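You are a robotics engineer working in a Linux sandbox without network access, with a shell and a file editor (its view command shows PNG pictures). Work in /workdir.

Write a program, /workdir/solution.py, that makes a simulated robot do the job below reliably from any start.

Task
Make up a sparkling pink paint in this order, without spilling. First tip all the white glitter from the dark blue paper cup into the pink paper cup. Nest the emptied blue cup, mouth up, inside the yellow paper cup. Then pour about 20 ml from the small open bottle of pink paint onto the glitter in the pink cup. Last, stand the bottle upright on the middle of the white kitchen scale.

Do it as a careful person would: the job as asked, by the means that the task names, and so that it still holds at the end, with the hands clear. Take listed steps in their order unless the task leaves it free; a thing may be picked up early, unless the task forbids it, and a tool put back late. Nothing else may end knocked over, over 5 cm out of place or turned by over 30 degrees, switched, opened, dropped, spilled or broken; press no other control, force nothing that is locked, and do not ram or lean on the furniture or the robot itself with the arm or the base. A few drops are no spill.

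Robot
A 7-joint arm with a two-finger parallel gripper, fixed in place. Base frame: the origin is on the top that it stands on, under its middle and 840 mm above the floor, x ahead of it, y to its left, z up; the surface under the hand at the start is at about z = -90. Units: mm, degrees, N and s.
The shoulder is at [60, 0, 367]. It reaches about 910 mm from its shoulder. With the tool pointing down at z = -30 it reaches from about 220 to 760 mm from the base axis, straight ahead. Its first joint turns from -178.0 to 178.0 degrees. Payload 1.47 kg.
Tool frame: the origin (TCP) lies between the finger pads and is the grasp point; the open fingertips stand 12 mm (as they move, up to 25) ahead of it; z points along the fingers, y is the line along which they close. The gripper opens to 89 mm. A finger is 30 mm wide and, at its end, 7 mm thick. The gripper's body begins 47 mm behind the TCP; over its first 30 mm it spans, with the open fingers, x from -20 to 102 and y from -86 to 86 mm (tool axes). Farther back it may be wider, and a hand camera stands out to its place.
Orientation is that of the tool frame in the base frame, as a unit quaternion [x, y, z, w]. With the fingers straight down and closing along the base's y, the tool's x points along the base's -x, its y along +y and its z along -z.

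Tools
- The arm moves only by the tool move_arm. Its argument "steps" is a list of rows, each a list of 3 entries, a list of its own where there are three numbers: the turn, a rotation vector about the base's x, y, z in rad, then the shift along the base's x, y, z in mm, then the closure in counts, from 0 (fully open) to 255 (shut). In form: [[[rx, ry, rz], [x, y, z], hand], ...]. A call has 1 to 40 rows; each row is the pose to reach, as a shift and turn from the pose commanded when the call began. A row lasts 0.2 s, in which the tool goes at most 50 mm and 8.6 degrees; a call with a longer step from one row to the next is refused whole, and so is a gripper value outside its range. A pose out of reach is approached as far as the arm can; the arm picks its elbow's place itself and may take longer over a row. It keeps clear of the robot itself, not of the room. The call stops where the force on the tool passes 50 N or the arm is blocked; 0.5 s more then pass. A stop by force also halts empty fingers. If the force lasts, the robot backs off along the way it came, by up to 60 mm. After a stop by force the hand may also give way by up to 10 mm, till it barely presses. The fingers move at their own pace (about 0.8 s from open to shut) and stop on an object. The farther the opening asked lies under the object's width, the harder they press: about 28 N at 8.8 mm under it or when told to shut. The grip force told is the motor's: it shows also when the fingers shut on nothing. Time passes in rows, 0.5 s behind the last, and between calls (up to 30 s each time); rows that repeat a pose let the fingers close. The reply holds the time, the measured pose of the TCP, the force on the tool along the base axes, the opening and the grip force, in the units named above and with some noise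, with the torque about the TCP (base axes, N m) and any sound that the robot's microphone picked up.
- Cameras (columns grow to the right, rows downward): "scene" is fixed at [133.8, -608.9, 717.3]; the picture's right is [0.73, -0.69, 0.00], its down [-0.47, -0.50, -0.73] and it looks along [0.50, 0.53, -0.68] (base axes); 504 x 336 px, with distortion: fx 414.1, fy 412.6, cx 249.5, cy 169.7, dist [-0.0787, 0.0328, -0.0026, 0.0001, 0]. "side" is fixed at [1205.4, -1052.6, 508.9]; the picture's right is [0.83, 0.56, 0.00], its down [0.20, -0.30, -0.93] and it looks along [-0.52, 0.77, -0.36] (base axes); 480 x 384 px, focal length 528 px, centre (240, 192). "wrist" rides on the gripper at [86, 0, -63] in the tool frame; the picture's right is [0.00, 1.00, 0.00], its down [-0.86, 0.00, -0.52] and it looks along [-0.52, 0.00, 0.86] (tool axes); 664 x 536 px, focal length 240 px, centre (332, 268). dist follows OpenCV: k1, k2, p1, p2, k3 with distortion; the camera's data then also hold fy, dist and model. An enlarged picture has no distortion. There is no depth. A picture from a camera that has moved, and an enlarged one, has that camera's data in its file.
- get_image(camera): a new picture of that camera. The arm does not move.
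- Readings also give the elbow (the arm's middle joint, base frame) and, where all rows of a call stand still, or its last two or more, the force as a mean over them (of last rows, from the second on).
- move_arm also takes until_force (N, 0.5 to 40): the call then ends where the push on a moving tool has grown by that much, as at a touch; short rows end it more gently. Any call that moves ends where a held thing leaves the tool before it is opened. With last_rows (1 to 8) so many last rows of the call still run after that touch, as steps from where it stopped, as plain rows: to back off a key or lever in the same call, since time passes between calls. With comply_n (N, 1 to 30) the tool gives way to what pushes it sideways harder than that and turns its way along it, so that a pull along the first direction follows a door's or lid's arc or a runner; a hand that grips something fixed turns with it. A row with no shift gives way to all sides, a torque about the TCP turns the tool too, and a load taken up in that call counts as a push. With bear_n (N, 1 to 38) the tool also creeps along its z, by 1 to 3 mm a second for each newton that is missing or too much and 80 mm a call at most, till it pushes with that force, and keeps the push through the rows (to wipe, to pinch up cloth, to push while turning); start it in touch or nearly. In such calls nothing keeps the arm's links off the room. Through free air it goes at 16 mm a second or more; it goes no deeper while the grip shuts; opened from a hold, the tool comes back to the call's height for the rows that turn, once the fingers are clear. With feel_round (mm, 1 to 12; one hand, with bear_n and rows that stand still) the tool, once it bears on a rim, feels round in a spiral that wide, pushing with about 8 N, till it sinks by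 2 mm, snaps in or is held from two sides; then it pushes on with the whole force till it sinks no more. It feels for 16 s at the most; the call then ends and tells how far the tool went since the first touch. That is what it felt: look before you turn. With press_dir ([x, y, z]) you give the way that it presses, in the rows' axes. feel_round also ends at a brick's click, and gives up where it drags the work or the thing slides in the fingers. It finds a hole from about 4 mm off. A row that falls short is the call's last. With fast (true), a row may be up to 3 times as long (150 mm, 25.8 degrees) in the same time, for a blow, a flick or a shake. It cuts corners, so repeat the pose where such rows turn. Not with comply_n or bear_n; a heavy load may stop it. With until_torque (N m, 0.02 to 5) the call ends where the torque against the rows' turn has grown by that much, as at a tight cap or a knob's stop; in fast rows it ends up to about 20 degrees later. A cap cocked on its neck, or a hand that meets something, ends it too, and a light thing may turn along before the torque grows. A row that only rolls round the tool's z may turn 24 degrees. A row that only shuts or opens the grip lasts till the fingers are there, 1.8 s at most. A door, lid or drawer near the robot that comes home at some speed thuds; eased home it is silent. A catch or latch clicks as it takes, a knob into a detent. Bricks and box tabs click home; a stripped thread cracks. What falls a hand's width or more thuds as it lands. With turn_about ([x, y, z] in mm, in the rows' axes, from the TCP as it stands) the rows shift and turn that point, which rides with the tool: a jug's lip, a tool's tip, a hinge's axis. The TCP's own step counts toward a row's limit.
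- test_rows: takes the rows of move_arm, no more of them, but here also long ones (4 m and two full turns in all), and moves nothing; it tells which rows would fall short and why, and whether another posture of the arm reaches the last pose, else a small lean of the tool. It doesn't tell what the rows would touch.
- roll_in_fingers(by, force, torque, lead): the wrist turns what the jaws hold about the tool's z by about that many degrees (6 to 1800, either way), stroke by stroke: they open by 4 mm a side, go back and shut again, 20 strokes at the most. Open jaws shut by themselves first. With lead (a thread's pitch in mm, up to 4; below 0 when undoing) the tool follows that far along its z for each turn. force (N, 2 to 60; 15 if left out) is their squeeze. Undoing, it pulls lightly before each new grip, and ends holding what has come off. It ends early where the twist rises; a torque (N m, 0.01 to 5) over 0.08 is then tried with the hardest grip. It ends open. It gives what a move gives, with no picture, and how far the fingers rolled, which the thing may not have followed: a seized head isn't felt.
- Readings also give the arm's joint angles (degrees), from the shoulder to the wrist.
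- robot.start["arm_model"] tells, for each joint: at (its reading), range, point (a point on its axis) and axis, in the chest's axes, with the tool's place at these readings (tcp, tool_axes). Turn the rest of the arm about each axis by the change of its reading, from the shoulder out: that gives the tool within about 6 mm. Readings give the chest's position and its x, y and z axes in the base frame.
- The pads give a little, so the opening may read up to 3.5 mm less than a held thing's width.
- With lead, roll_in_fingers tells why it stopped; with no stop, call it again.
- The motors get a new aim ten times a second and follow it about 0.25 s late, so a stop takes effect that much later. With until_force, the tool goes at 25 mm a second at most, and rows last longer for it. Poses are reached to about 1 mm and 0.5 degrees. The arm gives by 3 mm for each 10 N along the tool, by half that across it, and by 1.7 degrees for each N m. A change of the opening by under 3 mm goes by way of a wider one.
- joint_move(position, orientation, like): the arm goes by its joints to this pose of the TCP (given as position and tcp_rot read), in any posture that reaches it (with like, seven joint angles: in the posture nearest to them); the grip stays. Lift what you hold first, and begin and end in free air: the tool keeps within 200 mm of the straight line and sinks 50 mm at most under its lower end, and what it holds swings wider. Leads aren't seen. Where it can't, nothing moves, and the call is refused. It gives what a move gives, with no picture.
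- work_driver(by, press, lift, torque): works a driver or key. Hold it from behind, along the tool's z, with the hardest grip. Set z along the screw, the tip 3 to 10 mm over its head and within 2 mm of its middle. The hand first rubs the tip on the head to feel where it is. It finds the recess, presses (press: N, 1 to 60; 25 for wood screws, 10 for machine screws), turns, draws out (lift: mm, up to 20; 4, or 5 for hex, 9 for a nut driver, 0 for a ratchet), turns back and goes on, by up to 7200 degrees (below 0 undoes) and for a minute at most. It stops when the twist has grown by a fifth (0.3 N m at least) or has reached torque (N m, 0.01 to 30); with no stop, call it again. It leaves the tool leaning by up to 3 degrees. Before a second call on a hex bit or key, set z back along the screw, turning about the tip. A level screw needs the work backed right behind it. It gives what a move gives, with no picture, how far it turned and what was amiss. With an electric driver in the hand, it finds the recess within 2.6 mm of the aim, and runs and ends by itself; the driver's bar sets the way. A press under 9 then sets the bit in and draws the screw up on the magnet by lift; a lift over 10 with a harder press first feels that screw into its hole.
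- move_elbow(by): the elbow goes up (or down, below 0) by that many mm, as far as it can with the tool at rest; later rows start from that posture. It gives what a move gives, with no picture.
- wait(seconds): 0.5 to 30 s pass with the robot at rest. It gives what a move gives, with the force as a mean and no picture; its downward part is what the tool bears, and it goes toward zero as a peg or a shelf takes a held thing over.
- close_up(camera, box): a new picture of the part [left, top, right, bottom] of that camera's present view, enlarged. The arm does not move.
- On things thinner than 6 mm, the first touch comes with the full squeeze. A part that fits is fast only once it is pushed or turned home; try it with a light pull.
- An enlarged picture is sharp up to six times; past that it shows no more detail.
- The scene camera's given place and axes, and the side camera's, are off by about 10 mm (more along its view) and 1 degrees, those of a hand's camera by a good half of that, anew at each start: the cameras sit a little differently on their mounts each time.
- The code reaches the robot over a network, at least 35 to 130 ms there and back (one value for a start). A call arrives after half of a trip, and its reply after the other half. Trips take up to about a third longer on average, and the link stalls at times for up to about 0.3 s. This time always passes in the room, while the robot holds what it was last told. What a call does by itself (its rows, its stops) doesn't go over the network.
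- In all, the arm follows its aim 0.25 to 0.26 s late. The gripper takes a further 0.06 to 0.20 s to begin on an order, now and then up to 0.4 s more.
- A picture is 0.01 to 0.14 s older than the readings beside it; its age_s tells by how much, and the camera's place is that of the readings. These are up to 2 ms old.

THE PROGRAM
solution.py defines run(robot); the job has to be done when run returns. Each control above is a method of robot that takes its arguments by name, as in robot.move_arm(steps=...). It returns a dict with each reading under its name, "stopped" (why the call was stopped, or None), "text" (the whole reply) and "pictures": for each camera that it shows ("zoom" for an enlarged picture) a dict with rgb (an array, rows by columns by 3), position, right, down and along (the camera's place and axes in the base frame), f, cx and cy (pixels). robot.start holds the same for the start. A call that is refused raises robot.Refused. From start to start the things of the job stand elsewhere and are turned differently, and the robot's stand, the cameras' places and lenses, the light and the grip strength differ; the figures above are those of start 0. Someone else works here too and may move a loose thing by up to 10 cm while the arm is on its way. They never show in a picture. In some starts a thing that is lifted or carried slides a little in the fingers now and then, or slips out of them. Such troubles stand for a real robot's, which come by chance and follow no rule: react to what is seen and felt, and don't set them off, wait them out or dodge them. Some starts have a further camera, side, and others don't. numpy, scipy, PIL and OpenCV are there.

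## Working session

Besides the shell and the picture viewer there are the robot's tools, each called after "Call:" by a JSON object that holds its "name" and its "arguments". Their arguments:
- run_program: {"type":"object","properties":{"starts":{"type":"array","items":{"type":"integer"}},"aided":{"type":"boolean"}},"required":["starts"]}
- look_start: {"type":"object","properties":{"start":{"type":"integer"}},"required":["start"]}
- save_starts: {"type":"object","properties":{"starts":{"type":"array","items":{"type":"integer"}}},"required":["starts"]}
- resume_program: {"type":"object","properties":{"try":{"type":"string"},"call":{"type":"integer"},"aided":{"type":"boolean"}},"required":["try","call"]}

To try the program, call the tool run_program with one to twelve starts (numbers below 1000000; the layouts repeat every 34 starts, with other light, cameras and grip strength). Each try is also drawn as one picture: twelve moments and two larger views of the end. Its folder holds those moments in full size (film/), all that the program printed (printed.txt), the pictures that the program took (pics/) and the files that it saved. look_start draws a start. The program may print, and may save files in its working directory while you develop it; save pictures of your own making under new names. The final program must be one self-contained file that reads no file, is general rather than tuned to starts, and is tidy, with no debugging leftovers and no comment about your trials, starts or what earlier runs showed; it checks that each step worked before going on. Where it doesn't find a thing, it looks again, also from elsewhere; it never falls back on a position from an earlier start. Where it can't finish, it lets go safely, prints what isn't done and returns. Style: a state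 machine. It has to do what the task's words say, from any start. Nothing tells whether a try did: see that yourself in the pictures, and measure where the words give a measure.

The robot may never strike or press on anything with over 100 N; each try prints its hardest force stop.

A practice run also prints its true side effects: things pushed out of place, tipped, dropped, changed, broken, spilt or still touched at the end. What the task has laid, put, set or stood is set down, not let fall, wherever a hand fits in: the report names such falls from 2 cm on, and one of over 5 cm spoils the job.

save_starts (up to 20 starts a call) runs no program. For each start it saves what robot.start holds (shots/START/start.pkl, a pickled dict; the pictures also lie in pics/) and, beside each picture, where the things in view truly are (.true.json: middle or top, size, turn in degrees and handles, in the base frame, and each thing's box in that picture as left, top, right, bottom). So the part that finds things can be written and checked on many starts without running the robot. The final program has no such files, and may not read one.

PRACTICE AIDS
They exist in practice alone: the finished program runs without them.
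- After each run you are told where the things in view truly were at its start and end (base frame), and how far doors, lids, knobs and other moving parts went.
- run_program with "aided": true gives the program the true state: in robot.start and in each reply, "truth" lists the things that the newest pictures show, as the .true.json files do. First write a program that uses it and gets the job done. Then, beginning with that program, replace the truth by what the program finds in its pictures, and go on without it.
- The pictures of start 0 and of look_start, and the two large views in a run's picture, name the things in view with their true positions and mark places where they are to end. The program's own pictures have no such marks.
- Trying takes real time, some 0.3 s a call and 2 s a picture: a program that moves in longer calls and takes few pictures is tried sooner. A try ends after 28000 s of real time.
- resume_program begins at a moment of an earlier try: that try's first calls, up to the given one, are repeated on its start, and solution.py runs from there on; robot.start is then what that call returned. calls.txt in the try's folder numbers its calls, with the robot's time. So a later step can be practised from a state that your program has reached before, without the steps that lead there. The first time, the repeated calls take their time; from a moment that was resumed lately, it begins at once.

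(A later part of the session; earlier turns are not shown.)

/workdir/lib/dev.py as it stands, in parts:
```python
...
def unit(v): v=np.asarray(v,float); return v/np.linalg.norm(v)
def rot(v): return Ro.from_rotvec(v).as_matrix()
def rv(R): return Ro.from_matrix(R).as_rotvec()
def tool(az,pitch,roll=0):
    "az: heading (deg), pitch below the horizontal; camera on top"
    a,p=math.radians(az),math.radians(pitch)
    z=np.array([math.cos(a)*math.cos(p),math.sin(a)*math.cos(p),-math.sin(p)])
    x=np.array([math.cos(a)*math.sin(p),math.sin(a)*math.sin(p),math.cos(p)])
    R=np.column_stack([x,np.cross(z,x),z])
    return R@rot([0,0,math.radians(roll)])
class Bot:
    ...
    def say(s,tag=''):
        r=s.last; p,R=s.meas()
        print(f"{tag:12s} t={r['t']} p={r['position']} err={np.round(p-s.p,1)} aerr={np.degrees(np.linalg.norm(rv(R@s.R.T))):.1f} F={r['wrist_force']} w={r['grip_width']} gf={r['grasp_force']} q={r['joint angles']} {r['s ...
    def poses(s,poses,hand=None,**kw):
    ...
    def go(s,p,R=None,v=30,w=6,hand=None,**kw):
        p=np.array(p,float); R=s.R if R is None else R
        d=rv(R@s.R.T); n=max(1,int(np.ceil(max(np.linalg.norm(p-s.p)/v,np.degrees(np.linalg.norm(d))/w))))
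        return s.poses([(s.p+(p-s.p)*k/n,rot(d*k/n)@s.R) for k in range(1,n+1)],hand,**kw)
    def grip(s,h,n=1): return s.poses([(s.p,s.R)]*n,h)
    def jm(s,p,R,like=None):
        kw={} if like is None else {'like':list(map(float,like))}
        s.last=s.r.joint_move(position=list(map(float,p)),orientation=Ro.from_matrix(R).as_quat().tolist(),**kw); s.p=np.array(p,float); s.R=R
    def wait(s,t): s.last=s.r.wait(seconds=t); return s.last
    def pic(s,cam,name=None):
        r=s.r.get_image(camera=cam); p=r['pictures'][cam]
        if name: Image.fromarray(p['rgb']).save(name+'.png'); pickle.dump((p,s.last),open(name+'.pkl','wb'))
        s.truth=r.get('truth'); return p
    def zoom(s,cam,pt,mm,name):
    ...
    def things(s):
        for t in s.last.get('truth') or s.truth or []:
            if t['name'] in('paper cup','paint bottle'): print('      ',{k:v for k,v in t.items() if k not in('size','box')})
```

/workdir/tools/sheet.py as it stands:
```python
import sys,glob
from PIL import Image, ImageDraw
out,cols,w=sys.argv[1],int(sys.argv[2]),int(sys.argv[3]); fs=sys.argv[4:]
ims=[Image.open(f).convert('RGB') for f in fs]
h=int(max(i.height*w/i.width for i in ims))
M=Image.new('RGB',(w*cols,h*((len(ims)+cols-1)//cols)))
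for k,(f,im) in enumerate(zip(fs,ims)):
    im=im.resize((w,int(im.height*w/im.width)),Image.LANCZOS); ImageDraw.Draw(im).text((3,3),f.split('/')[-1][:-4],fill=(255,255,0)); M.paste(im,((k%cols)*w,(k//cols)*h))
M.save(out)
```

```bash
cd /workdir/runs/004_start6; grep -v "{'name" printed.txt | cut -c1-170; python3 ../../tools/sheet.py ../../view/s.png 4 480 g0.png g1.png a0.png a1.png a2.png a3.png s2.png s3.png s4.png s5.png a5.png a6.png
```

```text
over         t=3.1 p=[723.8, -167.9, 150.2] err=[0.8 0.1 0.2] aerr=0.2 F=[1.1, -0.9, 0.5] w=89.0 gf=0.1 q=[-14.1, 55.1, -0.2, 63.3, 0.2, 61.5, -0.3]  
pre          t=6.2 p=[656.0, -151.3, 21.9] err=[-0.2 -0.2  0. ] aerr=0.2 F=[0.1, 0.1, 0.5] w=89.0 gf=0.0 q=[-14.3, 61.6, 0.2, 115.6, 0.3, -47.2, -0.5]  
at           t=8.2 p=[724.3, -167.6, -36.7] err=[ 1.3  0.4 -0.7] aerr=0.2 F=[-0.4, -0.5, 0.4] w=89.0 gf=0.1 q=[-14.1, 77.1, 0.1, 90.3, 0.5, -37.6, -0.4]  
h60          t=10.2 p=[724.0, -167.6, -36.5] err=[ 1.   0.4 -0.5] aerr=0.2 F=[-0.5, 0.1, -0.4] w=68.3 gf=0.2 q=[-14.1, 77.1, 0.1, 90.5, 0.5, -37.6, -0.4]  
h75          t=11.6 p=[724.0, -167.6, -36.5] err=[ 1.   0.4 -0.5] aerr=0.2 F=[-0.3, 0.7, 0.5] w=62.8 gf=0.1 q=[-14.1, 77.1, 0.1, 90.5, 0.5, -37.6, -0.4]  
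h85          t=12.7 p=[724.0, -167.5, -36.4] err=[ 1.   0.5 -0.4] aerr=0.2 F=[0.5, -0.1, 0.4] w=59.2 gf=0.5 q=[-14.0, 77.1, 0.1, 90.5, 0.5, -37.6, -0.4]  
h95          t=14.1 p=[724.3, -168.4, -36.1] err=[ 1.3 -0.4 -0.1] aerr=0.2 F=[-0.5, -0.1, 1.6] w=55.9 gf=1.0 q=[-14.2, 77.1, 0.1, 90.4, 0.3, -37.6, -0.4]  
h105         t=15.4 p=[724.2, -168.4, -35.7] err=[ 1.2 -0.4  0.3] aerr=0.2 F=[-0.9, 0.5, 2.7] w=52.7 gf=2.6 q=[-14.2, 77.0, 0.1, 90.5, 0.3, -37.6, -0.4]  
h115         t=17.4 p=[724.1, -168.3, -35.7] err=[ 1.1 -0.3  0.3] aerr=0.3 F=[0.7, 0.3, 2.7] w=50.3 gf=4.6 q=[-14.2, 77.1, 0.1, 90.5, 0.4, -37.8, -0.4]  
lift         t=19.7 p=[722.5, -168.0, 63.5] err=[-0.5  0.  -0.5] aerr=0.2 F=[-0.3, 0.4, 0.4] w=50.3 gf=4.3 q=[-14.1, 59.1, 0.0, 105.3, 0.3, -34.4, -0.3]  
[0.02, 0.01, -0.08]
shut         t=52.5 p=[722.9, -168.4, 64.3] err=[-0.1 -0.4  0.3] aerr=0.0 F=[0.1, 1.2, -0.1] w=33.7 gf=23.2 q=[-14.3, 59.0, 0.1, 105.2, 0.1, -34.2, -0.2]  
```

View /workdir/view/s.png

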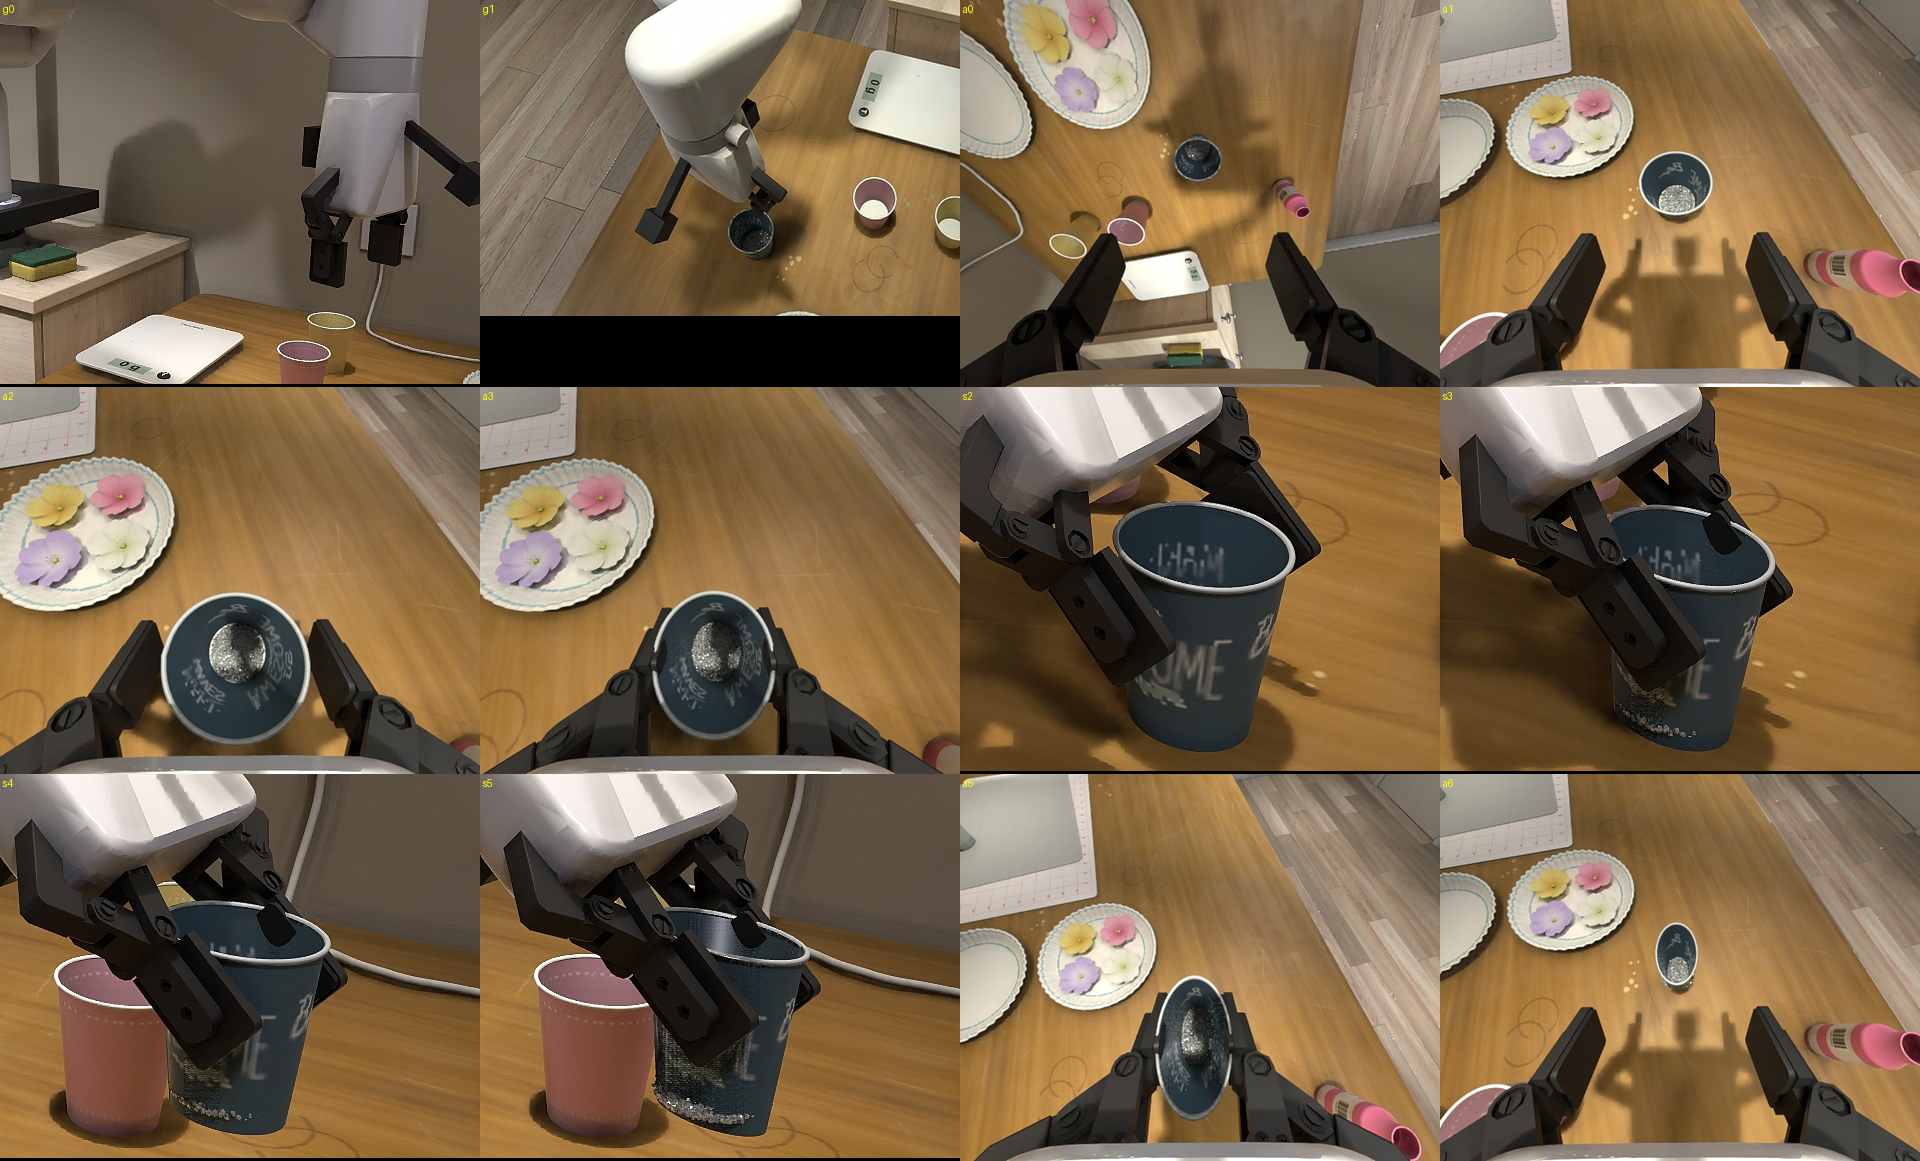

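```bash
cd /workdir; cat >> lib/dev.py <<'E'
def pour_pose(R0,lip_t,d_t,phi,heading,lip_target,back=0):
    """R0: tool rotation with the vessel upright; lip_t, d_t: lip point and pour direction in tool axes"""
    d=R0@d_t; R=rot(np.cross(Z,d)*math.radians(phi))@R0
    yaw=math.radians(heading)-math.atan2(R[1,2],R[0,2]); Y=rot(Z*yaw); R=Y@R; d=Y@d
    return np.array(lip_target)-d*back-R@lip_t,R,d
E
cat > solution.py <<'E'
import sys; sys.path.insert(0,'/workdir/lib')
from dev import *
def run(robot):
    b=Bot(robot)
    T=robot.start['truth']; cups=[np.array(t['centre']) for t in T if t['name']=='paper cup']; blue,pink,yel=cups
    az=np.degrees(np.arctan2(blue[1],blue[0]-60))
    b.jm([blue[0],blue[1],150],tool(az,90),like=[az,0,0,100,0,70,0]); b.say('over')
    R=tool(az,35); g=np.array([blue[0],blue[1],-30.])
    b.go(g-R[:,2]*90,R); b.say('pre')
    b.go(g,v=15); b.say('at')
    for h in [80,107]:
        b.grip(h,3); b.say(f'h{h}')
    b.go(g+[0,0,110],v=15); b.say('lift'); b.pic('wrist','a0'); b.things()
    psi=-45; d=np.array([np.cos(np.radians(az+psi)),np.sin(np.radians(az+psi)),0]); d_t=R.T@d; lip_t=R.T@(d*29+Z*11)
    def P(phi): 
        h=np.interp(phi,[0,60,90,130],[90,45,18,12])
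        return pour_pose(R,lip_t,d_t,phi,30,[pink[0],pink[1],-19+h],10)[:2]
    b.go(*P(0)); b.say('p0'); b.pic('wrist','a1')
    cur=0
    for phi in [60,80,90,100,110,120,130]:
        b.poses([P(x) for x in np.linspace(cur,phi,int((phi-cur)/3)+1)[1:]]); cur=phi; b.say(f'phi{phi}')
        b.pic('wrist',f'w{phi:03d}'); b.zoom('side',pink+[0,0,50],70,f's{phi:03d}')
    b.things()
    b.poses([P(x) for x in np.linspace(cur,0,30)[1:]]); b.say('back'); b.pic('wrist','a2'); b.zoom('wrist',b.p,50,'a3')
    R2=tool(20,35); b.go([yel[0],yel[1],60],R2); b.say('oy'); b.pic('wrist','a4')
    b.go([yel[0],yel[1],10]); b.say('oy')
    b.go([yel[0],yel[1],-20],v=3,until_force=3); b.say('touch'); b.zoom('side',b.p,70,'n0'); b.things()
    b.grip(60,3); b.zoom('side',b.p,70,'n1');b.things()
    b.go(b.p+[0,0,80]); b.pic('wrist','a5'); b.things()
    b.go([pink[0]-20,pink[1],60],tool(0,60)); b.pic('wrist','a6'); b.zoom('wrist',pink,50,'a7')
E
```

```text
(no output)
```

Call:
{"name": "run_program", "arguments": {"starts": [6], "aided": true}}

```text
start 6: the program ran to its end; ended at 47 s after 45 calls; force stops 0; side effects: mix cup tipped; spilled 4 ml or g; mix cup was pushed out of place; something was spilt; picture: runs/005_start6/film.png
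truly, at the start (base frame, mm): paper cup middle [723.0, -168.0, -54.0], turned -56.0 degrees; paper cup middle [626.0, -12.0, -54.0], turned 163.0 degrees; paper cup middle [620.0, 110.0, -54.0], turned -134.0 degrees; paint bottle middle [609.0, -305.0, -46.0], turned 27.0 degrees; kitchen scale pan top [408.0, 28.0, -72.0], turned 0.0 degrees
truly, at the end (base frame, mm): paper cup middle [622.0, 110.0, -30.0], turned -23.0 degrees; paper cup middle [596.0, 39.0, -64.0], turned -163.0 degrees; paper cup middle [622.0, 110.0, -54.0], turned -135.0 degrees; paint bottle middle [609.0, -305.0, -46.0], turned 27.0 degrees; kitchen scale pan top [408.0, 28.0, -72.0], turned 0.0 degrees; kitchen scale tare button middle [463.0, -76.0, -71.0], slid to -0.0 (shut 0.0, open 2.0); kitchen scale middle [408.0, 10.0, -81.0], turned 0.0 degrees; fabric blossom middle [847.0, -18.0, -84.0], turned 50.0 degrees; fabric blossom middle [846.0, -81.0, -84.0], turned 0.0 degrees; paper plate middle [878.0, -50.0, -82.0], turned 0.0 degrees; lamp cord middle [713.0, 275.0, -65.0]; fabric blossom middle [911.0, -17.0, -84.0], turned 75.0 degrees; lamp plug middle [630.0, 338.0, 70.0], turned 0.0 degrees; fabric blossom middle [912.0, -82.0, -84.0], turned 25.0 degrees; paper plate middle [878.0, 145.0, -82.0], turned 0.0 degrees; sponge middle [180.0, 10.0, 16.0]
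truly, parts that move: kitchen scale tare button slides from 0 (shut) to 2 (open) mm: -0 at the start, -0 to -0 on the way, -0 at the end; lamp button slides from 0 (shut) to 3 (open) mm: -0 at the start, -0 to -0 on the way, -0 at the end
-134.0, 'tilt': 0, 'foot_top_z': [-90.0, -19.0]}
       {'name': 'paint bottle', 'centre': [609.0, -305.0, -46.0], 'yaw': 27.0, 'tilt': 0, 'foot_top_z': [-90.0, -2.0]}
back         t=37.6 p=[587.4, -2.6, 58.8] err=[-0.9 -0.7 -1.2] aerr=0.2 F=[-0.6, -0.3, -1.2] w=52.5 gf=2.3 q=[-5.8, 59.3, -15.8, 123.2, -49.0, -65.9, 9.6]  
oy           t=39.4 p=[619.6, 109.8, 58.9] err=[-0.4 -0.2 -1.1] aerr=0.2 F=[-0.5, -0.1, 0.1] w=52.5 gf=2.4 q=[10.1, 56.8, -6.0, 126.6, -16.1, -59.4, 4.9]  
oy           t=40.6 p=[620.2, 109.9, 9.8] err=[ 0.2 -0.1 -0.2] aerr=0.2 F=[-0.2, 0.0, -0.1] w=52.5 gf=2.4 q=[10.7, 66.5, -6.3, 119.6, -14.9, -62.1, 5.0]  
STOP stopped in row 4: the force on the tool changed by as much as was asked; the commanded pose now lies on the row's line, as far along as the tool got
touch        t=41.9 p=[620.0, 109.5, 5.8] err=[0. 0. 0.] aerr=0.0 F=[1.0, -0.9, 0.6] w=52.5 gf=2.7 q=[10.6, 67.2, -6.2, 119.0, -14.8, -62.3, 4.9] stopped in row 4: the force on the tool changed by as much as was asked; the commanded pose now lies on the row's line, as far along as the tool got 
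       {'name': 'paper cup', 'centre': [621.0, 110.0, -19.0], 'yaw': -21.0, 'tilt': 1, 'foot_top_z': [-55.0, 17.0]}
       {'name': 'paper cup', 'centre': [596.0, 39.0, -64.0], 'yaw': -163.0, 'tilt': 83, 'foot_top_z': [-110.0, -17.0]}
       {'name': 'paper cup', 'centre': [621.0, 110.0, -55.0], 'yaw': -135.0, 'tilt': 0, 'foot_top_z': [-90.0, -19.0]}
       {'name': 'paint bottle', 'centre': [609.0, -305.0, -46.0], 'yaw': 27.0, 'tilt': 0, 'foot_top_z': [-90.0, -2.0]}
       {'name': 'paper cup', 'centre': [622.0, 110.0, -30.0], 'yaw': -23.0, 'tilt': 0, 'foot_top_z': [-66.0, 5.0]}
       {'name': 'paper cup', 'centre': [596.0, 39.0, -64.0], 'yaw': -163.0, 'tilt': 83, 'foot_top_z': [-110.0, -17.0]}
       {'name': 'paper cup', 'centre': [622.0, 110.0, -54.0], 'yaw': -135.0, 'tilt': 0, 'foot_top_z': [-90.0, -19.0]}
       {'name': 'paint bottle', 'centre': [609.0, -305.0, -46.0], 'yaw': 27.0, 'tilt': 0, 'foot_top_z': [-90.0, -2.0]}
       {'name': 'paper cup', 'centre': [622.0, 110.0, -30.0], 'yaw': -23.0, 'tilt': 0, 'foot_top_z': [-66.0, 5.0]}
       {'name': 'paper cup', 'centre': [596.0, 39.0, -64.0], 'yaw': -163.0, 'tilt': 83, 'foot_top_z': [-110.0, -17.0]}
       {'name': 'paper cup', 'centre': [622.0, 110.0, -54.0], 'yaw': -135.0, 'tilt': 0, 'foot_top_z': [-90.0, -19.0]}
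       {'name': 'paint bottle', 'centre': [609.0, -305.0, -46.0], 'yaw': 27.0, 'tilt': 0, 'foot_top_z': [-90.0, -2.0]}
```

```bash
cd /workdir/runs/005_start6; grep -v "{'name" printed.txt | cut -c1-170 | head -16; python3 ../../tools/sheet.py ../../view/s.png 5 390 a1.png w060.png w090.png w110.png w130.png s060.png s080.png s090.png s110.png s130.png a2.png a4.png n0.png n1.png a6.png
```

```text
over         t=3.1 p=[723.5, -167.5, 150.3] err=[0.5 0.5 0.3] aerr=0.2 F=[1.0, -0.9, 0.3] w=89.0 gf=0.1 q=[-14.2, 55.1, 0.0, 63.3, 0.1, 61.7, -0.1]  
pre          t=5.8 p=[650.8, -150.0, 21.3] err=[-0.7 -0.1 -0.3] aerr=0.1 F=[-0.5, 0.5, 0.1] w=89.0 gf=0.0 q=[-14.2, 64.9, 0.0, 115.3, 0.0, -55.2, -0.2]  
at           t=7.6 p=[723.6, -168.4, -30.1] err=[ 0.6 -0.4 -0.1] aerr=0.1 F=[-1.0, -1.5, -0.6] w=89.0 gf=0.1 q=[-14.2, 79.1, -0.1, 89.9, 0.0, -44.0, -0.1]  
h80          t=9.2 p=[723.4, -168.2, -30.3] err=[ 0.4 -0.2 -0.3] aerr=0.2 F=[-0.5, 0.3, -0.2] w=60.9 gf=0.0 q=[-14.2, 79.1, -0.1, 89.9, 0.0, -44.0, -0.1]  
h107         t=11.2 p=[722.8, -167.7, -30.1] err=[-0.2  0.3 -0.1] aerr=0.2 F=[-0.4, 0.2, -0.5] w=50.7 gf=0.1 q=[-14.1, 79.0, -0.1, 90.1, 0.0, -44.1, -0.1]  
STOP stopped in row 1: the held thing left the tool; the commanded pose is now the measured one
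lift         t=11.9 p=[723.3, -167.4, -29.6] err=[0. 0. 0.] aerr=0.0 F=[0.4, 0.9, 2.0] w=54.3 gf=8.4 q=[-14.1, 79.0, -0.1, 90.1, 0.1, -44.1, -0.1] stopped in row 1: the h
p0           t=14.6 p=[587.6, -2.4, 59.3] err=[-0.7 -0.5 -0.7] aerr=0.1 F=[0.0, 0.2, 0.5] w=52.5 gf=1.5 q=[-20.8, 56.6, -0.5, 125.8, -50.0, -56.7, -1.9]  
phi60        t=19.4 p=[620.2, 21.5, 45.0] err=[ 0.3  0.  -0.6] aerr=0.3 F=[0.5, 0.9, 0.6] w=52.5 gf=2.1 q=[-33.8, 51.7, 25.0, 125.8, -26.5, -21.9, 59.7]  
phi80        t=21.5 p=[629.5, 13.7, 34.3] err=[-0.4  0.1 -0.3] aerr=0.1 F=[0.5, -0.9, 0.0] w=52.5 gf=2.5 q=[-44.8, 63.7, 33.1, 123.7, -27.3, -29.3, 72.1]  
phi90        t=23.1 p=[631.2, 6.7, 27.7] err=[-0.1 -1.6 -0.3] aerr=0.1 F=[0.9, -0.7, 0.1] w=52.5 gf=2.5 q=[-52.5, 73.1, 37.5, 121.9, -32.1, -32.2, 74.7]  
phi100       t=24.7 p=[630.2, 1.6, 27.4] err=[-0.9 -1.3 -0.6] aerr=0.2 F=[-0.1, -0.5, -0.3] w=52.5 gf=2.3 q=[-61.2, 83.5, 41.9, 120.0, -40.4, -32.0, 77.1]  
phi110       t=26.5 p=[629.8, -3.6, 26.1] err=[-0.1 -1.3 -0.9] aerr=0.2 F=[0.1, -1.0, -0.1] w=52.5 gf=2.9 q=[-71.3, 97.1, 46.3, 116.6, -52.2, -27.8, 79.9]  
phi120       t=28.1 p=[628.8, -8.7, 24.1] err=[ 0.8 -1.3 -1. ] aerr=0.4 F=[-0.1, -0.2, -1.1] w=52.5 gf=2.4 q=[-85.9, 116.9, 51.8, 112.1, -68.8, -15.0, 81.9]  
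phi130       t=30.7 p=[625.1, -12.2, 20.8] err=[-0.8 -0.  -1.5] aerr=0.2 F=[-0.7, 0.3, 0.2] w=52.5 gf=2.0 q=[-50.8, 98.7, 27.8, 90.9, -78.3, -60.1, 132.3]  
back         t=37.6 p=[587.4, -2.6, 58.8] err=[-0.9 -0.7 -1.2] aerr=0.2 F=[-0.6, -0.3, -1.2] w=52.5 gf=2.3 q=[-5.8, 59.3, -15.8, 123.2, -49.0, -65.9, 9.6]  
```

View /workdir/view/s.png

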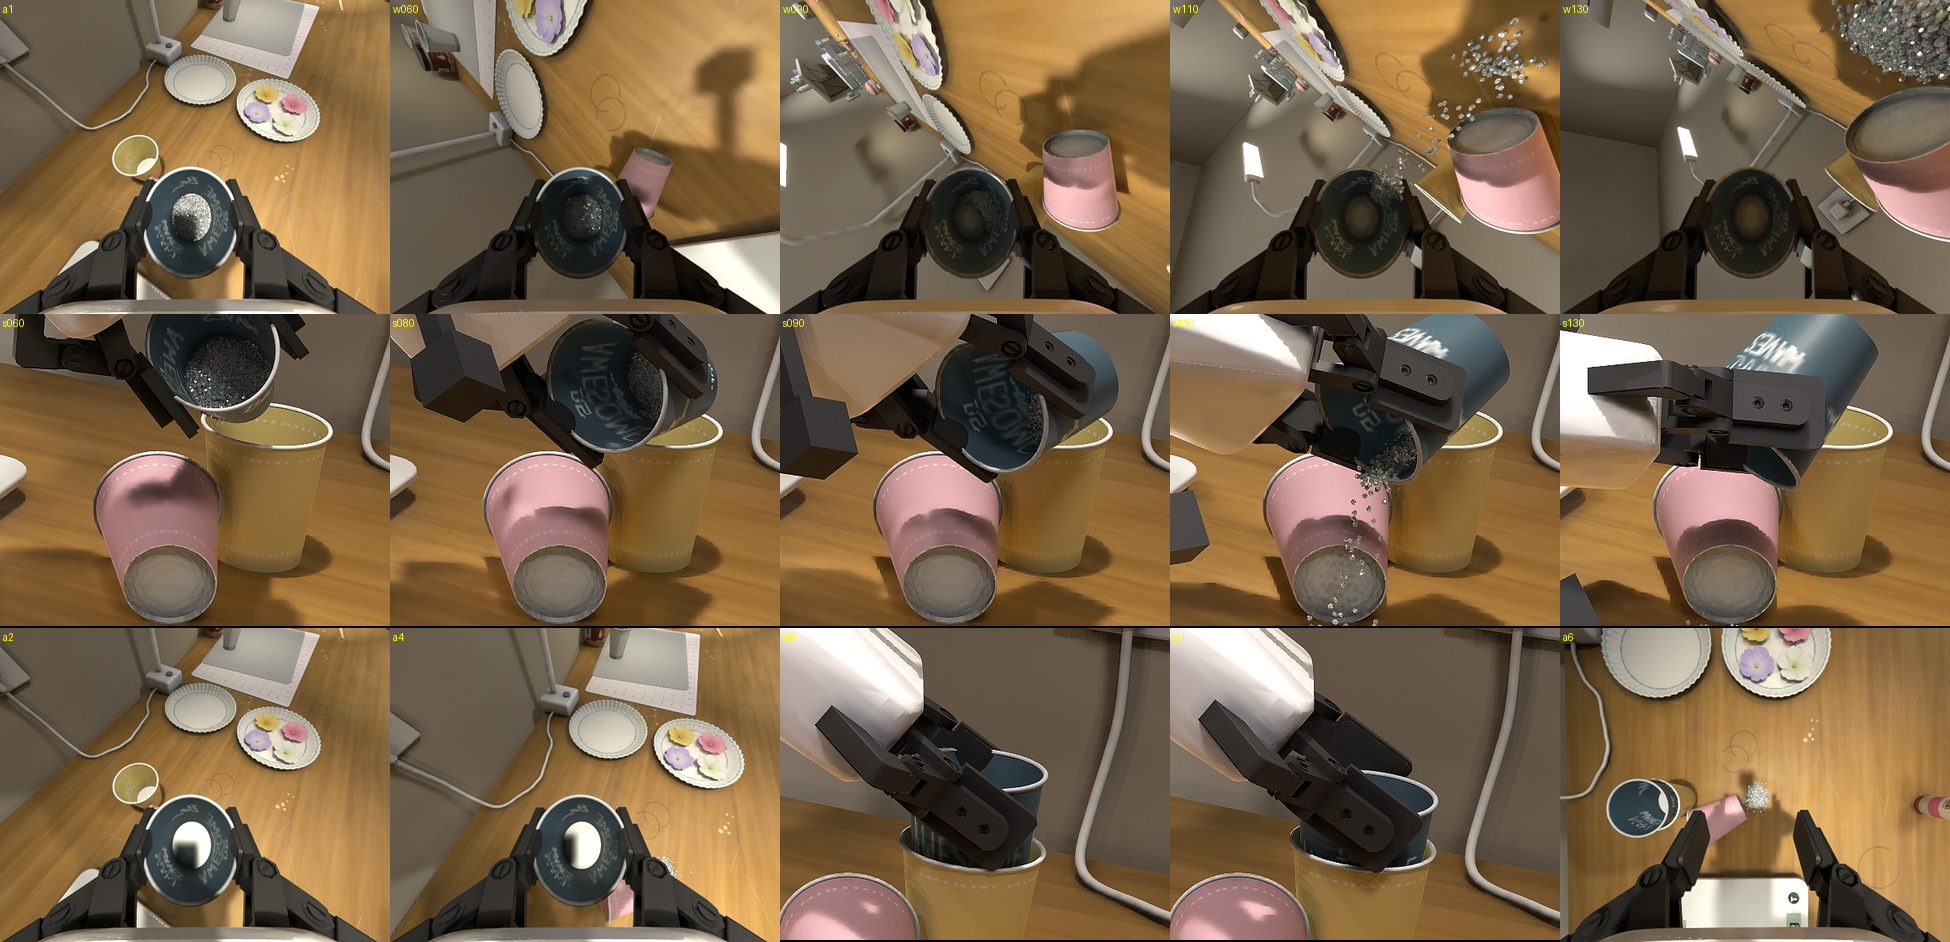

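```bash
cd /workdir; cat > solution.py <<'E'
import sys; sys.path.insert(0,'/workdir/lib')
from dev import *
def run(robot):
    b=Bot(robot)
    T=robot.start['truth']; cups=[np.array(t['centre']) for t in T if t['name']=='paper cup']; blue,pink,yel=cups
    bot=[np.array(t['centre']) for t in T if t['name']=='paint bottle'][0]
    pan=[np.array(t['top']) for t in T if t['name']=='kitchen scale pan'][0]
    az=np.degrees(np.arctan2(bot[1],bot[0]-60))
    b.jm([bot[0],bot[1],150],tool(az,90),like=[az,0,0,100,0,70,0]); b.say('over')
    R=tool(az,40); g=np.array([bot[0],bot[1],-42.])
    b.go(g-R[:,2]*90,R); b.say('pre'); b.pic('wrist','a0')
    b.go(g,v=15); b.say('at'); b.zoom('side',bot,60,'a1')
    for h in [140,160,170,180,200]:
        b.grip(h,5); b.say(f'h{h}')
    b.pic('wrist','a2')
    b.go(g+[0,0,130],v=15); b.say('lift'); b.things()
    print('weight',b.wait(30)['mean force'],b.wait(30)['mean force'])
    psi=-50; d=np.array([np.cos(np.radians(az+psi)),np.sin(np.radians(az+psi)),0]); d_t=R.T@d; lip_t=R.T@(d*9+Z*40)
    def P(phi): 
        h=np.interp(phi,[0,45,70,90,130],[110,70,38,22,15])
        return pour_pose(R,lip_t,d_t,phi,0,[pink[0],pink[1],-19+h],8)[:2]
    b.go(*P(0)); b.say('p0'); b.pic('wrist','a3')
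    cur=0
    for phi in [45,55,60,65,70,75,80,85,90]:
        b.poses([P(x) for x in np.linspace(cur,phi,int((phi-cur)/2.5)+1)[1:]]); cur=phi; b.say(f'phi{phi}')
        b.pic('wrist',f'w{phi:03d}'); b.zoom('side',pink+[0,0,30],70,f's{phi:03d}')
        print('weight',b.wait(30)['mean force']); b.zoom('scene',pink+[0,0,0],50,f'c{phi:03d}')
    b.things()
    b.poses([P(x) for x in np.linspace(cur,0,30)[1:]]); b.say('back'); b.pic('wrist','a4')
    print('weight',b.wait(30)['mean force'],b.wait(30)['mean force'])
    b.go([pink[0]-90,pink[1],90],tool(0,40)); b.pic('wrist','a5'); b.zoom('wrist',pink,50,'a6')
E
```

```text
(no output)
```

Call:
{"name": "run_program", "arguments": {"starts": [6], "aided": true}}

```text
start 6: the program ran to its end; ended at 445 s after 68 calls; force stops 0; side effects: paint pink is still touched; picture: runs/006_start6/film.png
truly, at the start (base frame, mm): paper cup middle [723.0, -168.0, -54.0], turned -56.0 degrees; paper cup middle [626.0, -12.0, -54.0], turned 163.0 degrees; paper cup middle [620.0, 110.0, -54.0], turned -134.0 degrees; paint bottle middle [609.0, -305.0, -46.0], turned 27.0 degrees; kitchen scale pan top [408.0, 28.0, -72.0], turned 0.0 degrees
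truly, at the end (base frame, mm): paper cup middle [723.0, -168.0, -54.0], turned -56.0 degrees; paper cup middle [626.0, -12.0, -54.0], turned 163.0 degrees; paper cup middle [620.0, 110.0, -54.0], turned -134.0 degrees; paint bottle middle [537.0, -11.0, 87.0], turned 57.0 degrees; kitchen scale pan top [408.0, 28.0, -72.0], turned 0.0 degrees; kitchen scale tare button middle [463.0, -76.0, -71.0], slid to -0.0 (shut 0.0, open 2.0); kitchen scale middle [408.0, 10.0, -81.0], turned 0.0 degrees; lamp plug middle [630.0, 338.0, 70.0], turned 0.0 degrees; fabric blossom middle [847.0, -18.0, -84.0], turned 50.0 degrees; fabric blossom middle [846.0, -81.0, -84.0], turned 0.0 degrees; sponge middle [180.0, 10.0, 16.0]; lamp cord middle [713.0, 275.0, -65.0]; paper plate middle [878.0, -50.0, -82.0], turned 0.0 degrees; fabric blossom middle [911.0, -17.0, -84.0], turned 75.0 degrees; paper plate middle [878.0, 145.0, -82.0], turned 0.0 degrees; fabric blossom middle [912.0, -82.0, -84.0], turned 25.0 degrees
truly, parts that move: kitchen scale tare button slides from 0 (shut) to 2 (open) mm: -0 at the start, -0 to -0 on the way, -0 at the end; lamp button slides from 0 (shut) to 3 (open) mm: -0 at the start, -0 to -0 on the way, -0 at the end
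01, -0.02, -0.63]
p0           t=83.1 p=[614.5, 0.7, 50.6] err=[-0.6 -0.3 -0.4] aerr=0.4 F=[0.4, -0.2, -0.9] w=33.1 gf=27.5 q=[-7.8, 54.0, 9.0, 131.0, 3.8, -54.7, -9.5]  
phi45        t=87.5 p=[633.3, 29.1, 29.8] err=[-0.3 -0.9  0.7] aerr=0.3 F=[0.6, 1.0, -2.1] w=33.1 gf=27.6 q=[-14.9, 54.2, 26.4, 121.8, 31.2, -35.8, 26.8]  
weight [-0.01, 0.03, -0.67]
phi55        t=120.0 p=[643.5, 29.4, 23.1] err=[-0.1 -1.   0.5] aerr=0.3 F=[0.1, 0.6, -0.7] w=33.1 gf=27.9 q=[-19.3, 59.9, 31.8, 118.8, 30.9, -41.0, 37.0]  
weight [0.03, -0.01, -0.67]
phi60        t=152.2 p=[648.9, 29.0, 20.1] err=[ 0.9 -0.7  0.5] aerr=0.3 F=[-0.6, -0.4, -1.5] w=33.1 gf=27.3 q=[-22.2, 63.6, 34.7, 117.7, 28.0, -44.9, 42.4]  
weight [0.04, 0.05, -0.61]
phi65        t=184.2 p=[652.6, 29.0, 16.9] err=[0.7 0.5 0.2] aerr=0.3 F=[-0.1, -0.2, -0.9] w=33.1 gf=27.5 q=[-24.8, 67.2, 37.1, 116.8, 24.7, -48.1, 47.1]  
weight [0.02, -0.03, -0.66]
phi70        t=216.3 p=[655.1, 27.5, 14.2] err=[0.1 0.4 0.4] aerr=0.3 F=[0.2, -0.1, -0.7] w=33.1 gf=27.5 q=[-27.1, 71.4, 39.0, 116.0, 20.5, -52.6, 51.9]  
weight [0.02, 0.02, -0.73]
phi75        t=248.3 p=[657.5, 25.1, 13.3] err=[-0.  -0.4 -0. ] aerr=0.2 F=[0.4, -0.2, -0.6] w=33.1 gf=27.6 q=[-29.5, 74.9, 40.6, 115.4, 16.0, -55.8, 56.1]  
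weight [0.0, -0.02, -0.65]
phi80        t=280.4 p=[659.0, 24.0, 14.1] err=[-0.4  0.2  1.2] aerr=0.2 F=[0.6, 0.6, -0.3] w=33.1 gf=27.6 q=[-31.4, 78.1, 41.7, 114.9, 11.5, -59.0, 59.8]  
weight [0.03, -0.05, -0.56]
phi85        t=312.4 p=[660.7, 22.4, 12.6] err=[0.  0.3 0.1] aerr=0.3 F=[-0.4, 0.1, -0.9] w=33.1 gf=27.2 q=[-33.7, 82.9, 43.1, 113.6, 5.6, -62.5, 62.5]  
weight [-0.01, -0.06, -0.5]
phi90        t=344.5 p=[660.7, 20.5, 12.8] err=[-0.7  0.1  0.8] aerr=0.2 F=[-0.1, 0.3, 1.0] w=33.1 gf=27.3 q=[-35.1, 86.6, 43.7, 112.5, 0.4, -65.7, 66.1]  
weight [-0.04, 0.05, -0.37]
       {'name': 'paper cup', 'centre': [723.0, -168.0, -54.0], 'yaw': -56.0, 'tilt': 0, 'foot_top_z': [-90.0, -19.0]}
       {'name': 'paper cup', 'centre': [626.0, -12.0, -54.0], 'yaw': 163.0, 'tilt': 0, 'foot_top_z': [-90.0, -19.0]}
       {'name': 'paper cup', 'centre': [620.0, 110.0, -54.0], 'yaw': -134.0, 'tilt': 0, 'foot_top_z': [-90.0, -19.0]}
       {'name': 'paint bottle', 'centre': [663.0, 24.0, 13.0], 'yaw': -48.0, 'tilt': 90, 'foot_top_z': [-8.0, 34.0]}
back         t=382.1 p=[614.8, 1.3, 50.1] err=[-0.3  0.3 -0.9] aerr=0.2 F=[0.0, 0.4, -0.4] w=33.1 gf=26.6 q=[-8.0, 54.3, 9.3, 130.8, 3.5, -55.0, -9.6]  
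weight [-0.03, 0.02, -0.31] [0.01, -0.01, -0.38]
```

```bash
cd /workdir/runs/006_start6; grep -v "{'name" printed.txt | cut -c1-150 | head -11; python3 ../../tools/sheet.py ../../view/s.png 5 390 a1.png a2.png w070.png w080.png w090.png s075.png s080.png s085.png s090.png a5.png c075.png c080.png c085.png c090.png a6.png
```

```text
over         t=3.1 p=[609.3, -304.3, 149.5] err=[ 0.3  0.7 -0.5] aerr=0.4 F=[1.1, -0.8, 0.2] w=89.0 gf=0.1 q=[-28.5, 42.0, -0.6, 86.7, 0.5, 51.0, -0.3
pre          t=5.6 p=[548.5, -271.2, 15.5] err=[-0.2  0.3 -0.4] aerr=0.2 F=[-0.5, 0.6, 0.0] w=89.0 gf=0.0 q=[-29.4, 60.7, 0.5, 125.6, 0.5, -56.3, -0.7
at           t=7.7 p=[610.8, -305.3, -41.8] err=[ 1.8 -0.3  0.2] aerr=0.2 F=[-0.4, -0.7, 0.5] w=89.0 gf=0.0 q=[-29.1, 74.2, 0.3, 102.8, 0.5, -47.1, -0
h140         t=10.1 p=[609.9, -304.9, -42.4] err=[ 0.9  0.1 -0.4] aerr=0.1 F=[0.9, -0.2, -0.3] w=40.3 gf=0.1 q=[-29.1, 74.2, 0.3, 102.8, 0.5, -47.1, -
h160         t=11.8 p=[609.9, -304.9, -42.4] err=[ 0.9  0.1 -0.4] aerr=0.1 F=[0.3, 1.1, 1.0] w=33.1 gf=0.1 q=[-29.1, 74.2, 0.3, 102.8, 0.5, -47.1, -0.
h170         t=13.4 p=[609.9, -304.9, -42.4] err=[ 0.9  0.1 -0.4] aerr=0.1 F=[-0.4, 0.2, 0.8] w=33.1 gf=10.3 q=[-29.1, 74.2, 0.3, 102.9, 0.5, -47.1, -
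h180         t=15.1 p=[609.8, -304.9, -42.4] err=[ 0.8  0.1 -0.4] aerr=0.1 F=[0.3, 0.2, 0.4] w=33.1 gf=21.8 q=[-29.1, 74.2, 0.3, 102.9, 0.5, -47.1, -0
h200         t=16.7 p=[609.9, -304.9, -42.4] err=[ 0.9  0.1 -0.4] aerr=0.1 F=[0.2, -1.4, -0.6] w=33.1 gf=27.8 q=[-29.1, 74.2, 0.3, 102.9, 0.5, -47.1, 
lift         t=19.3 p=[608.2, -303.9, 88.1] err=[-0.8  1.1  0.1] aerr=0.1 F=[0.8, -0.2, -0.7] w=33.1 gf=27.9 q=[-28.9, 50.2, 0.0, 120.8, 0.5, -40.9, -
weight [-0.04, -0.02, -0.7] [0.01, -0.02, -0.63]
p0           t=83.1 p=[614.5, 0.7, 50.6] err=[-0.6 -0.3 -0.4] aerr=0.4 F=[0.4, -0.2, -0.9] w=33.1 gf=27.5 q=[-7.8, 54.0, 9.0, 131.0, 3.8, -54.7, -9.5]
```

View /workdir/view/s.png

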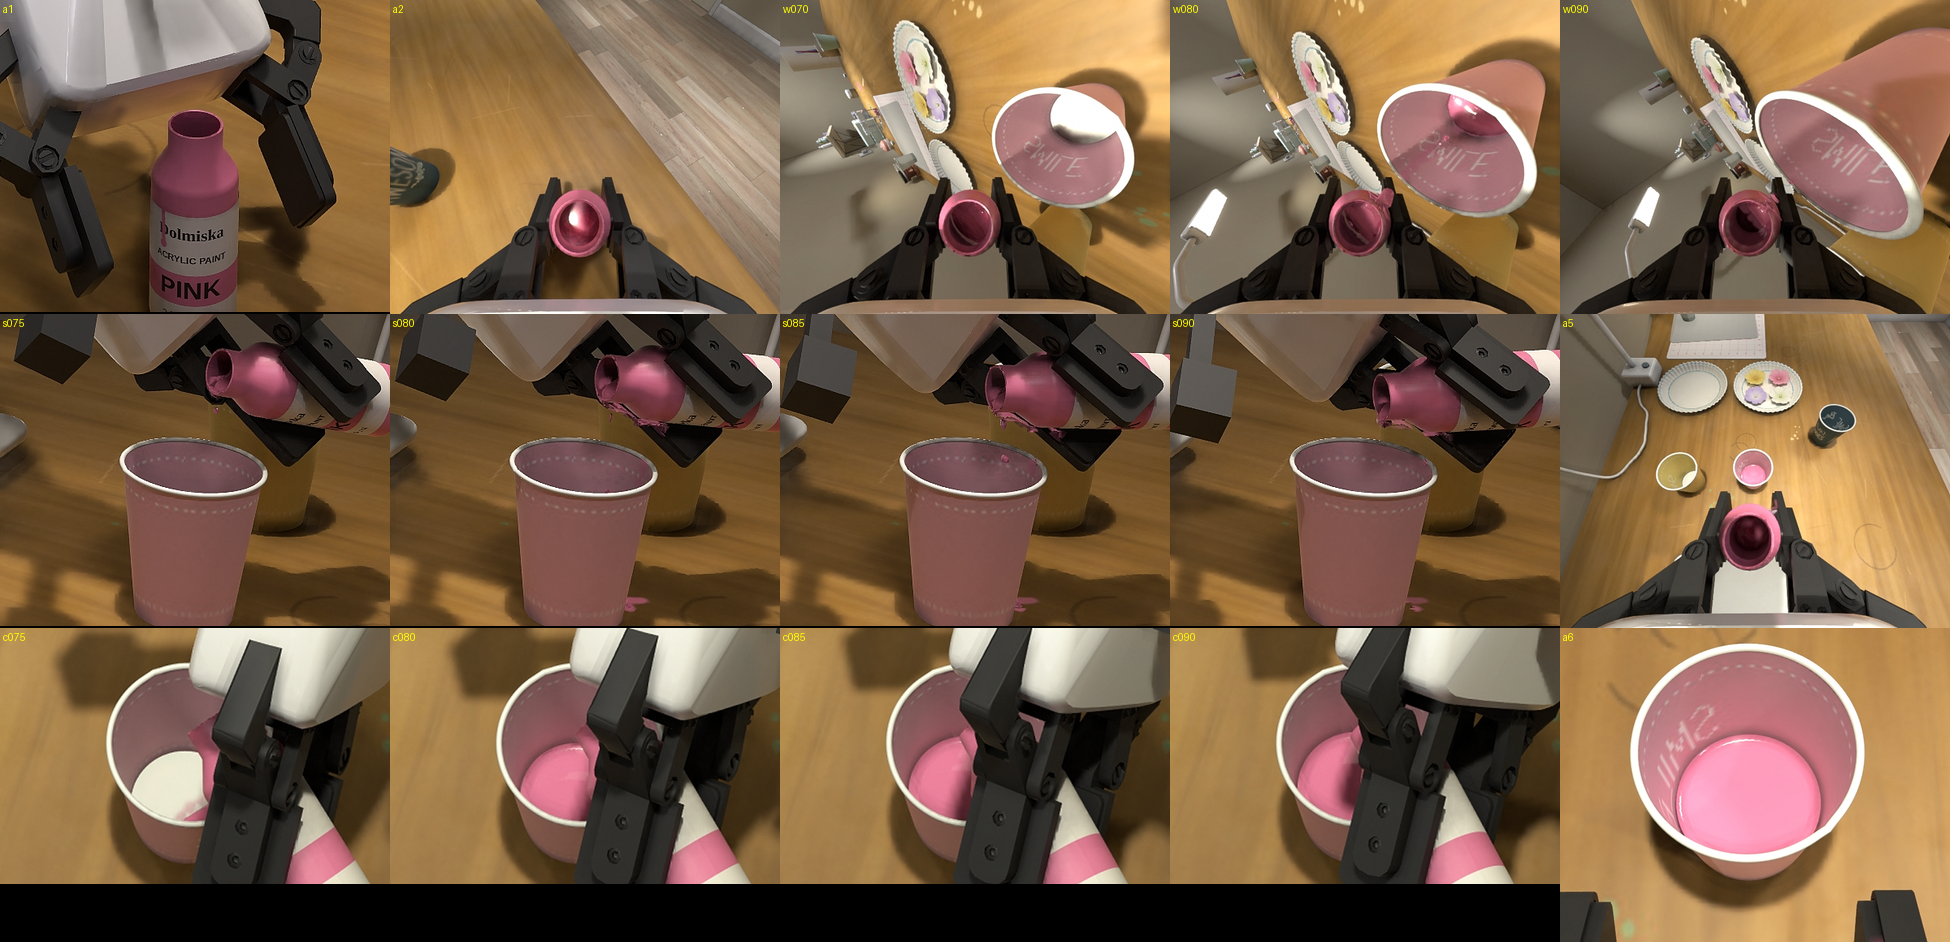

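```bash
cd /workdir; cat >> lib/dev.py <<'E'
class Kin:
    def __init__(s,start):
        m=start['arm_model']; s.q0=np.radians(m['at']); c=np.array([0,0,367.])
        s.pt=np.array(m['point'])+c; s.ax=np.array([unit(a) for a in m['axis']]); s.tcp=np.array(m['tcp'])+c; s.Rt=np.array(m['tool_axes']).T; s.lim=np.radians(m['range'])
    def fk(s,q):
        R=np.eye(3); t=np.zeros(3); P=[];A=[]
        for i in range(7):
            P.append(R@s.pt[i]+t); A.append(R@s.ax[i])
            Q=rot(s.ax[i]*(q[i]-s.q0[i])); t=t+R@(s.pt[i]-Q@s.pt[i]); R=R@Q
        return R@s.tcp+t,R@s.Rt,np.array(P),np.array(A)
    def step(s,q,p,R,W=np.ones(7),it=10):
        q=q.copy()
        for _ in range(it):
            p0,R0,P,A=s.fk(q); e=np.r_[(p-p0)/1000,rv(R@R0.T)*.3]
            if np.linalg.norm(e)<1e-5: break
            J=np.vstack([np.cross(A,p0-P).T/1000,A.T*.3])
            q+=W*(J.T@np.linalg.solve((J*W)@J.T+1e-6*np.eye(6),e))
        return q
E
cat > tools/t1.py <<'E'
import sys; sys.path.insert(0,'/workdir/lib')
from dev import *
st=pickle.load(open('shots/6/start.pkl','rb')); K=Kin(st)
print(st['arm_model']['tool_axes'])
pink=np.array([626,-12,-54.]); az=np.degrees(np.arctan2(-305,609-60)); R=tool(az,40)
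psi=-50; d=np.array([np.cos(np.radians(az+psi)),np.sin(np.radians(az+psi)),0]); d_t=R.T@d; lip_t=R.T@(d*9+Z*40)
def P(phi): 
    h=np.interp(phi,[0,45,70,90,130],[110,70,38,22,15])
    return pour_pose(R,lip_t,d_t,phi,0,[pink[0],pink[1],-19+h],8)[:2]
q=np.radians([-7.8, 54.0, 9.0, 131.0, 3.8, -54.7, -9.5]); print(K.fk(q)[0],P(0)[0])
for phi in np.arange(0,91,2.5):
    q=K.step(q,*P(phi))
    if phi in(45,70,90): print(phi,np.degrees(q))
print('real 45 [-14.9, 54.2, 26.4, 121.8, 31.2, -35.8, 26.8] 70 [-27.1, 71.4, 39.0, 116.0, 20.5, -52.6, 51.9] 90 [-35.1, 86.6, 43.7, 112.5, 0.4, -65.7, 66.1]')
az=np.degrees(np.arctan2(-168,723-60)); R=tool(az,35)
psi=-45; d=np.array([np.cos(np.radians(az+psi)),np.sin(np.radians(az+psi)),0]); d_t=R.T@d; lip_t=R.T@(d*29+Z*11)
def P(phi): 
    h=np.interp(phi,[0,60,90,130],[90,45,18,12])
    return pour_pose(R,lip_t,d_t,phi,30,[pink[0],pink[1],-19+h],10)[:2]
q=np.radians([-20.8, 56.6, -0.5, 125.8, -50.0, -56.7, -1.9])
for phi in np.arange(0,131,2.5):
    q=K.step(q,*P(phi))
    if phi in(60,90,110,120,130): print(phi,np.degrees(q))
print('real 60 [-33.8, 51.7, 25.0, 125.8, -26.5, -21.9, 59.7] 90 [-52.5, 73.1, 37.5, 121.9, -32.1, -32.2, 74.7] 110 [-71.3, 97.1, 46.3, 116.6, -52.2, -27.8, 79.9] 120 [-85.9, 116.9, 51.8, 112.1, -68.8, -15.0, 81.9]')
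E
python3 tools/t1.py
```

```text
[[-1.0, 0.0, 0.0], [0.0, 1.0, 0.0], [0.0, 0.0, -1.0]]
[614.57  -0.05  50.92] [615.07   1.02  51.  ]
45.0 [-15.34  54.56  27.09 121.62  31.67 -36.08  26.27]
70.0 [-27.8   71.74  39.82 115.9   20.91 -52.46  50.55]
90.0 [-35.39  86.79  43.91 112.4    0.33 -65.32  65.78]
real 45 [-14.9, 54.2, 26.4, 121.8, 31.2, -35.8, 26.8] 70 [-27.1, 71.4, 39.0, 116.0, 20.5, -52.6, 51.9] 90 [-35.1, 86.6, 43.7, 112.5, 0.4, -65.7, 66.1]
60.0 [-33.68  51.4   24.53 125.67 -28.38 -21.63  61.43]
90.0 [-52.47  73.22  37.76 122.   -31.81 -32.16  74.43]
110.0 [-70.68  96.62  46.05 116.71 -51.99 -28.51  80.11]
120.0 [-86.32 117.49  51.87 111.83 -70.81 -14.32  83.37]
130.0 [-110.08  142.05   53.11  111.49  -68.85    8.32   64.92]
real 60 [-33.8, 51.7, 25.0, 125.8, -26.5, -21.9, 59.7] 90 [-52.5, 73.1, 37.5, 121.9, -32.1, -32.2, 74.7] 110 [-71.3, 97.1, 46.3, 116.6, -52.2, -27.8, 79.9] 120 [-85.9, 116.9, 51.8, 112.1, -68.8, -15.0, 81.9]
```

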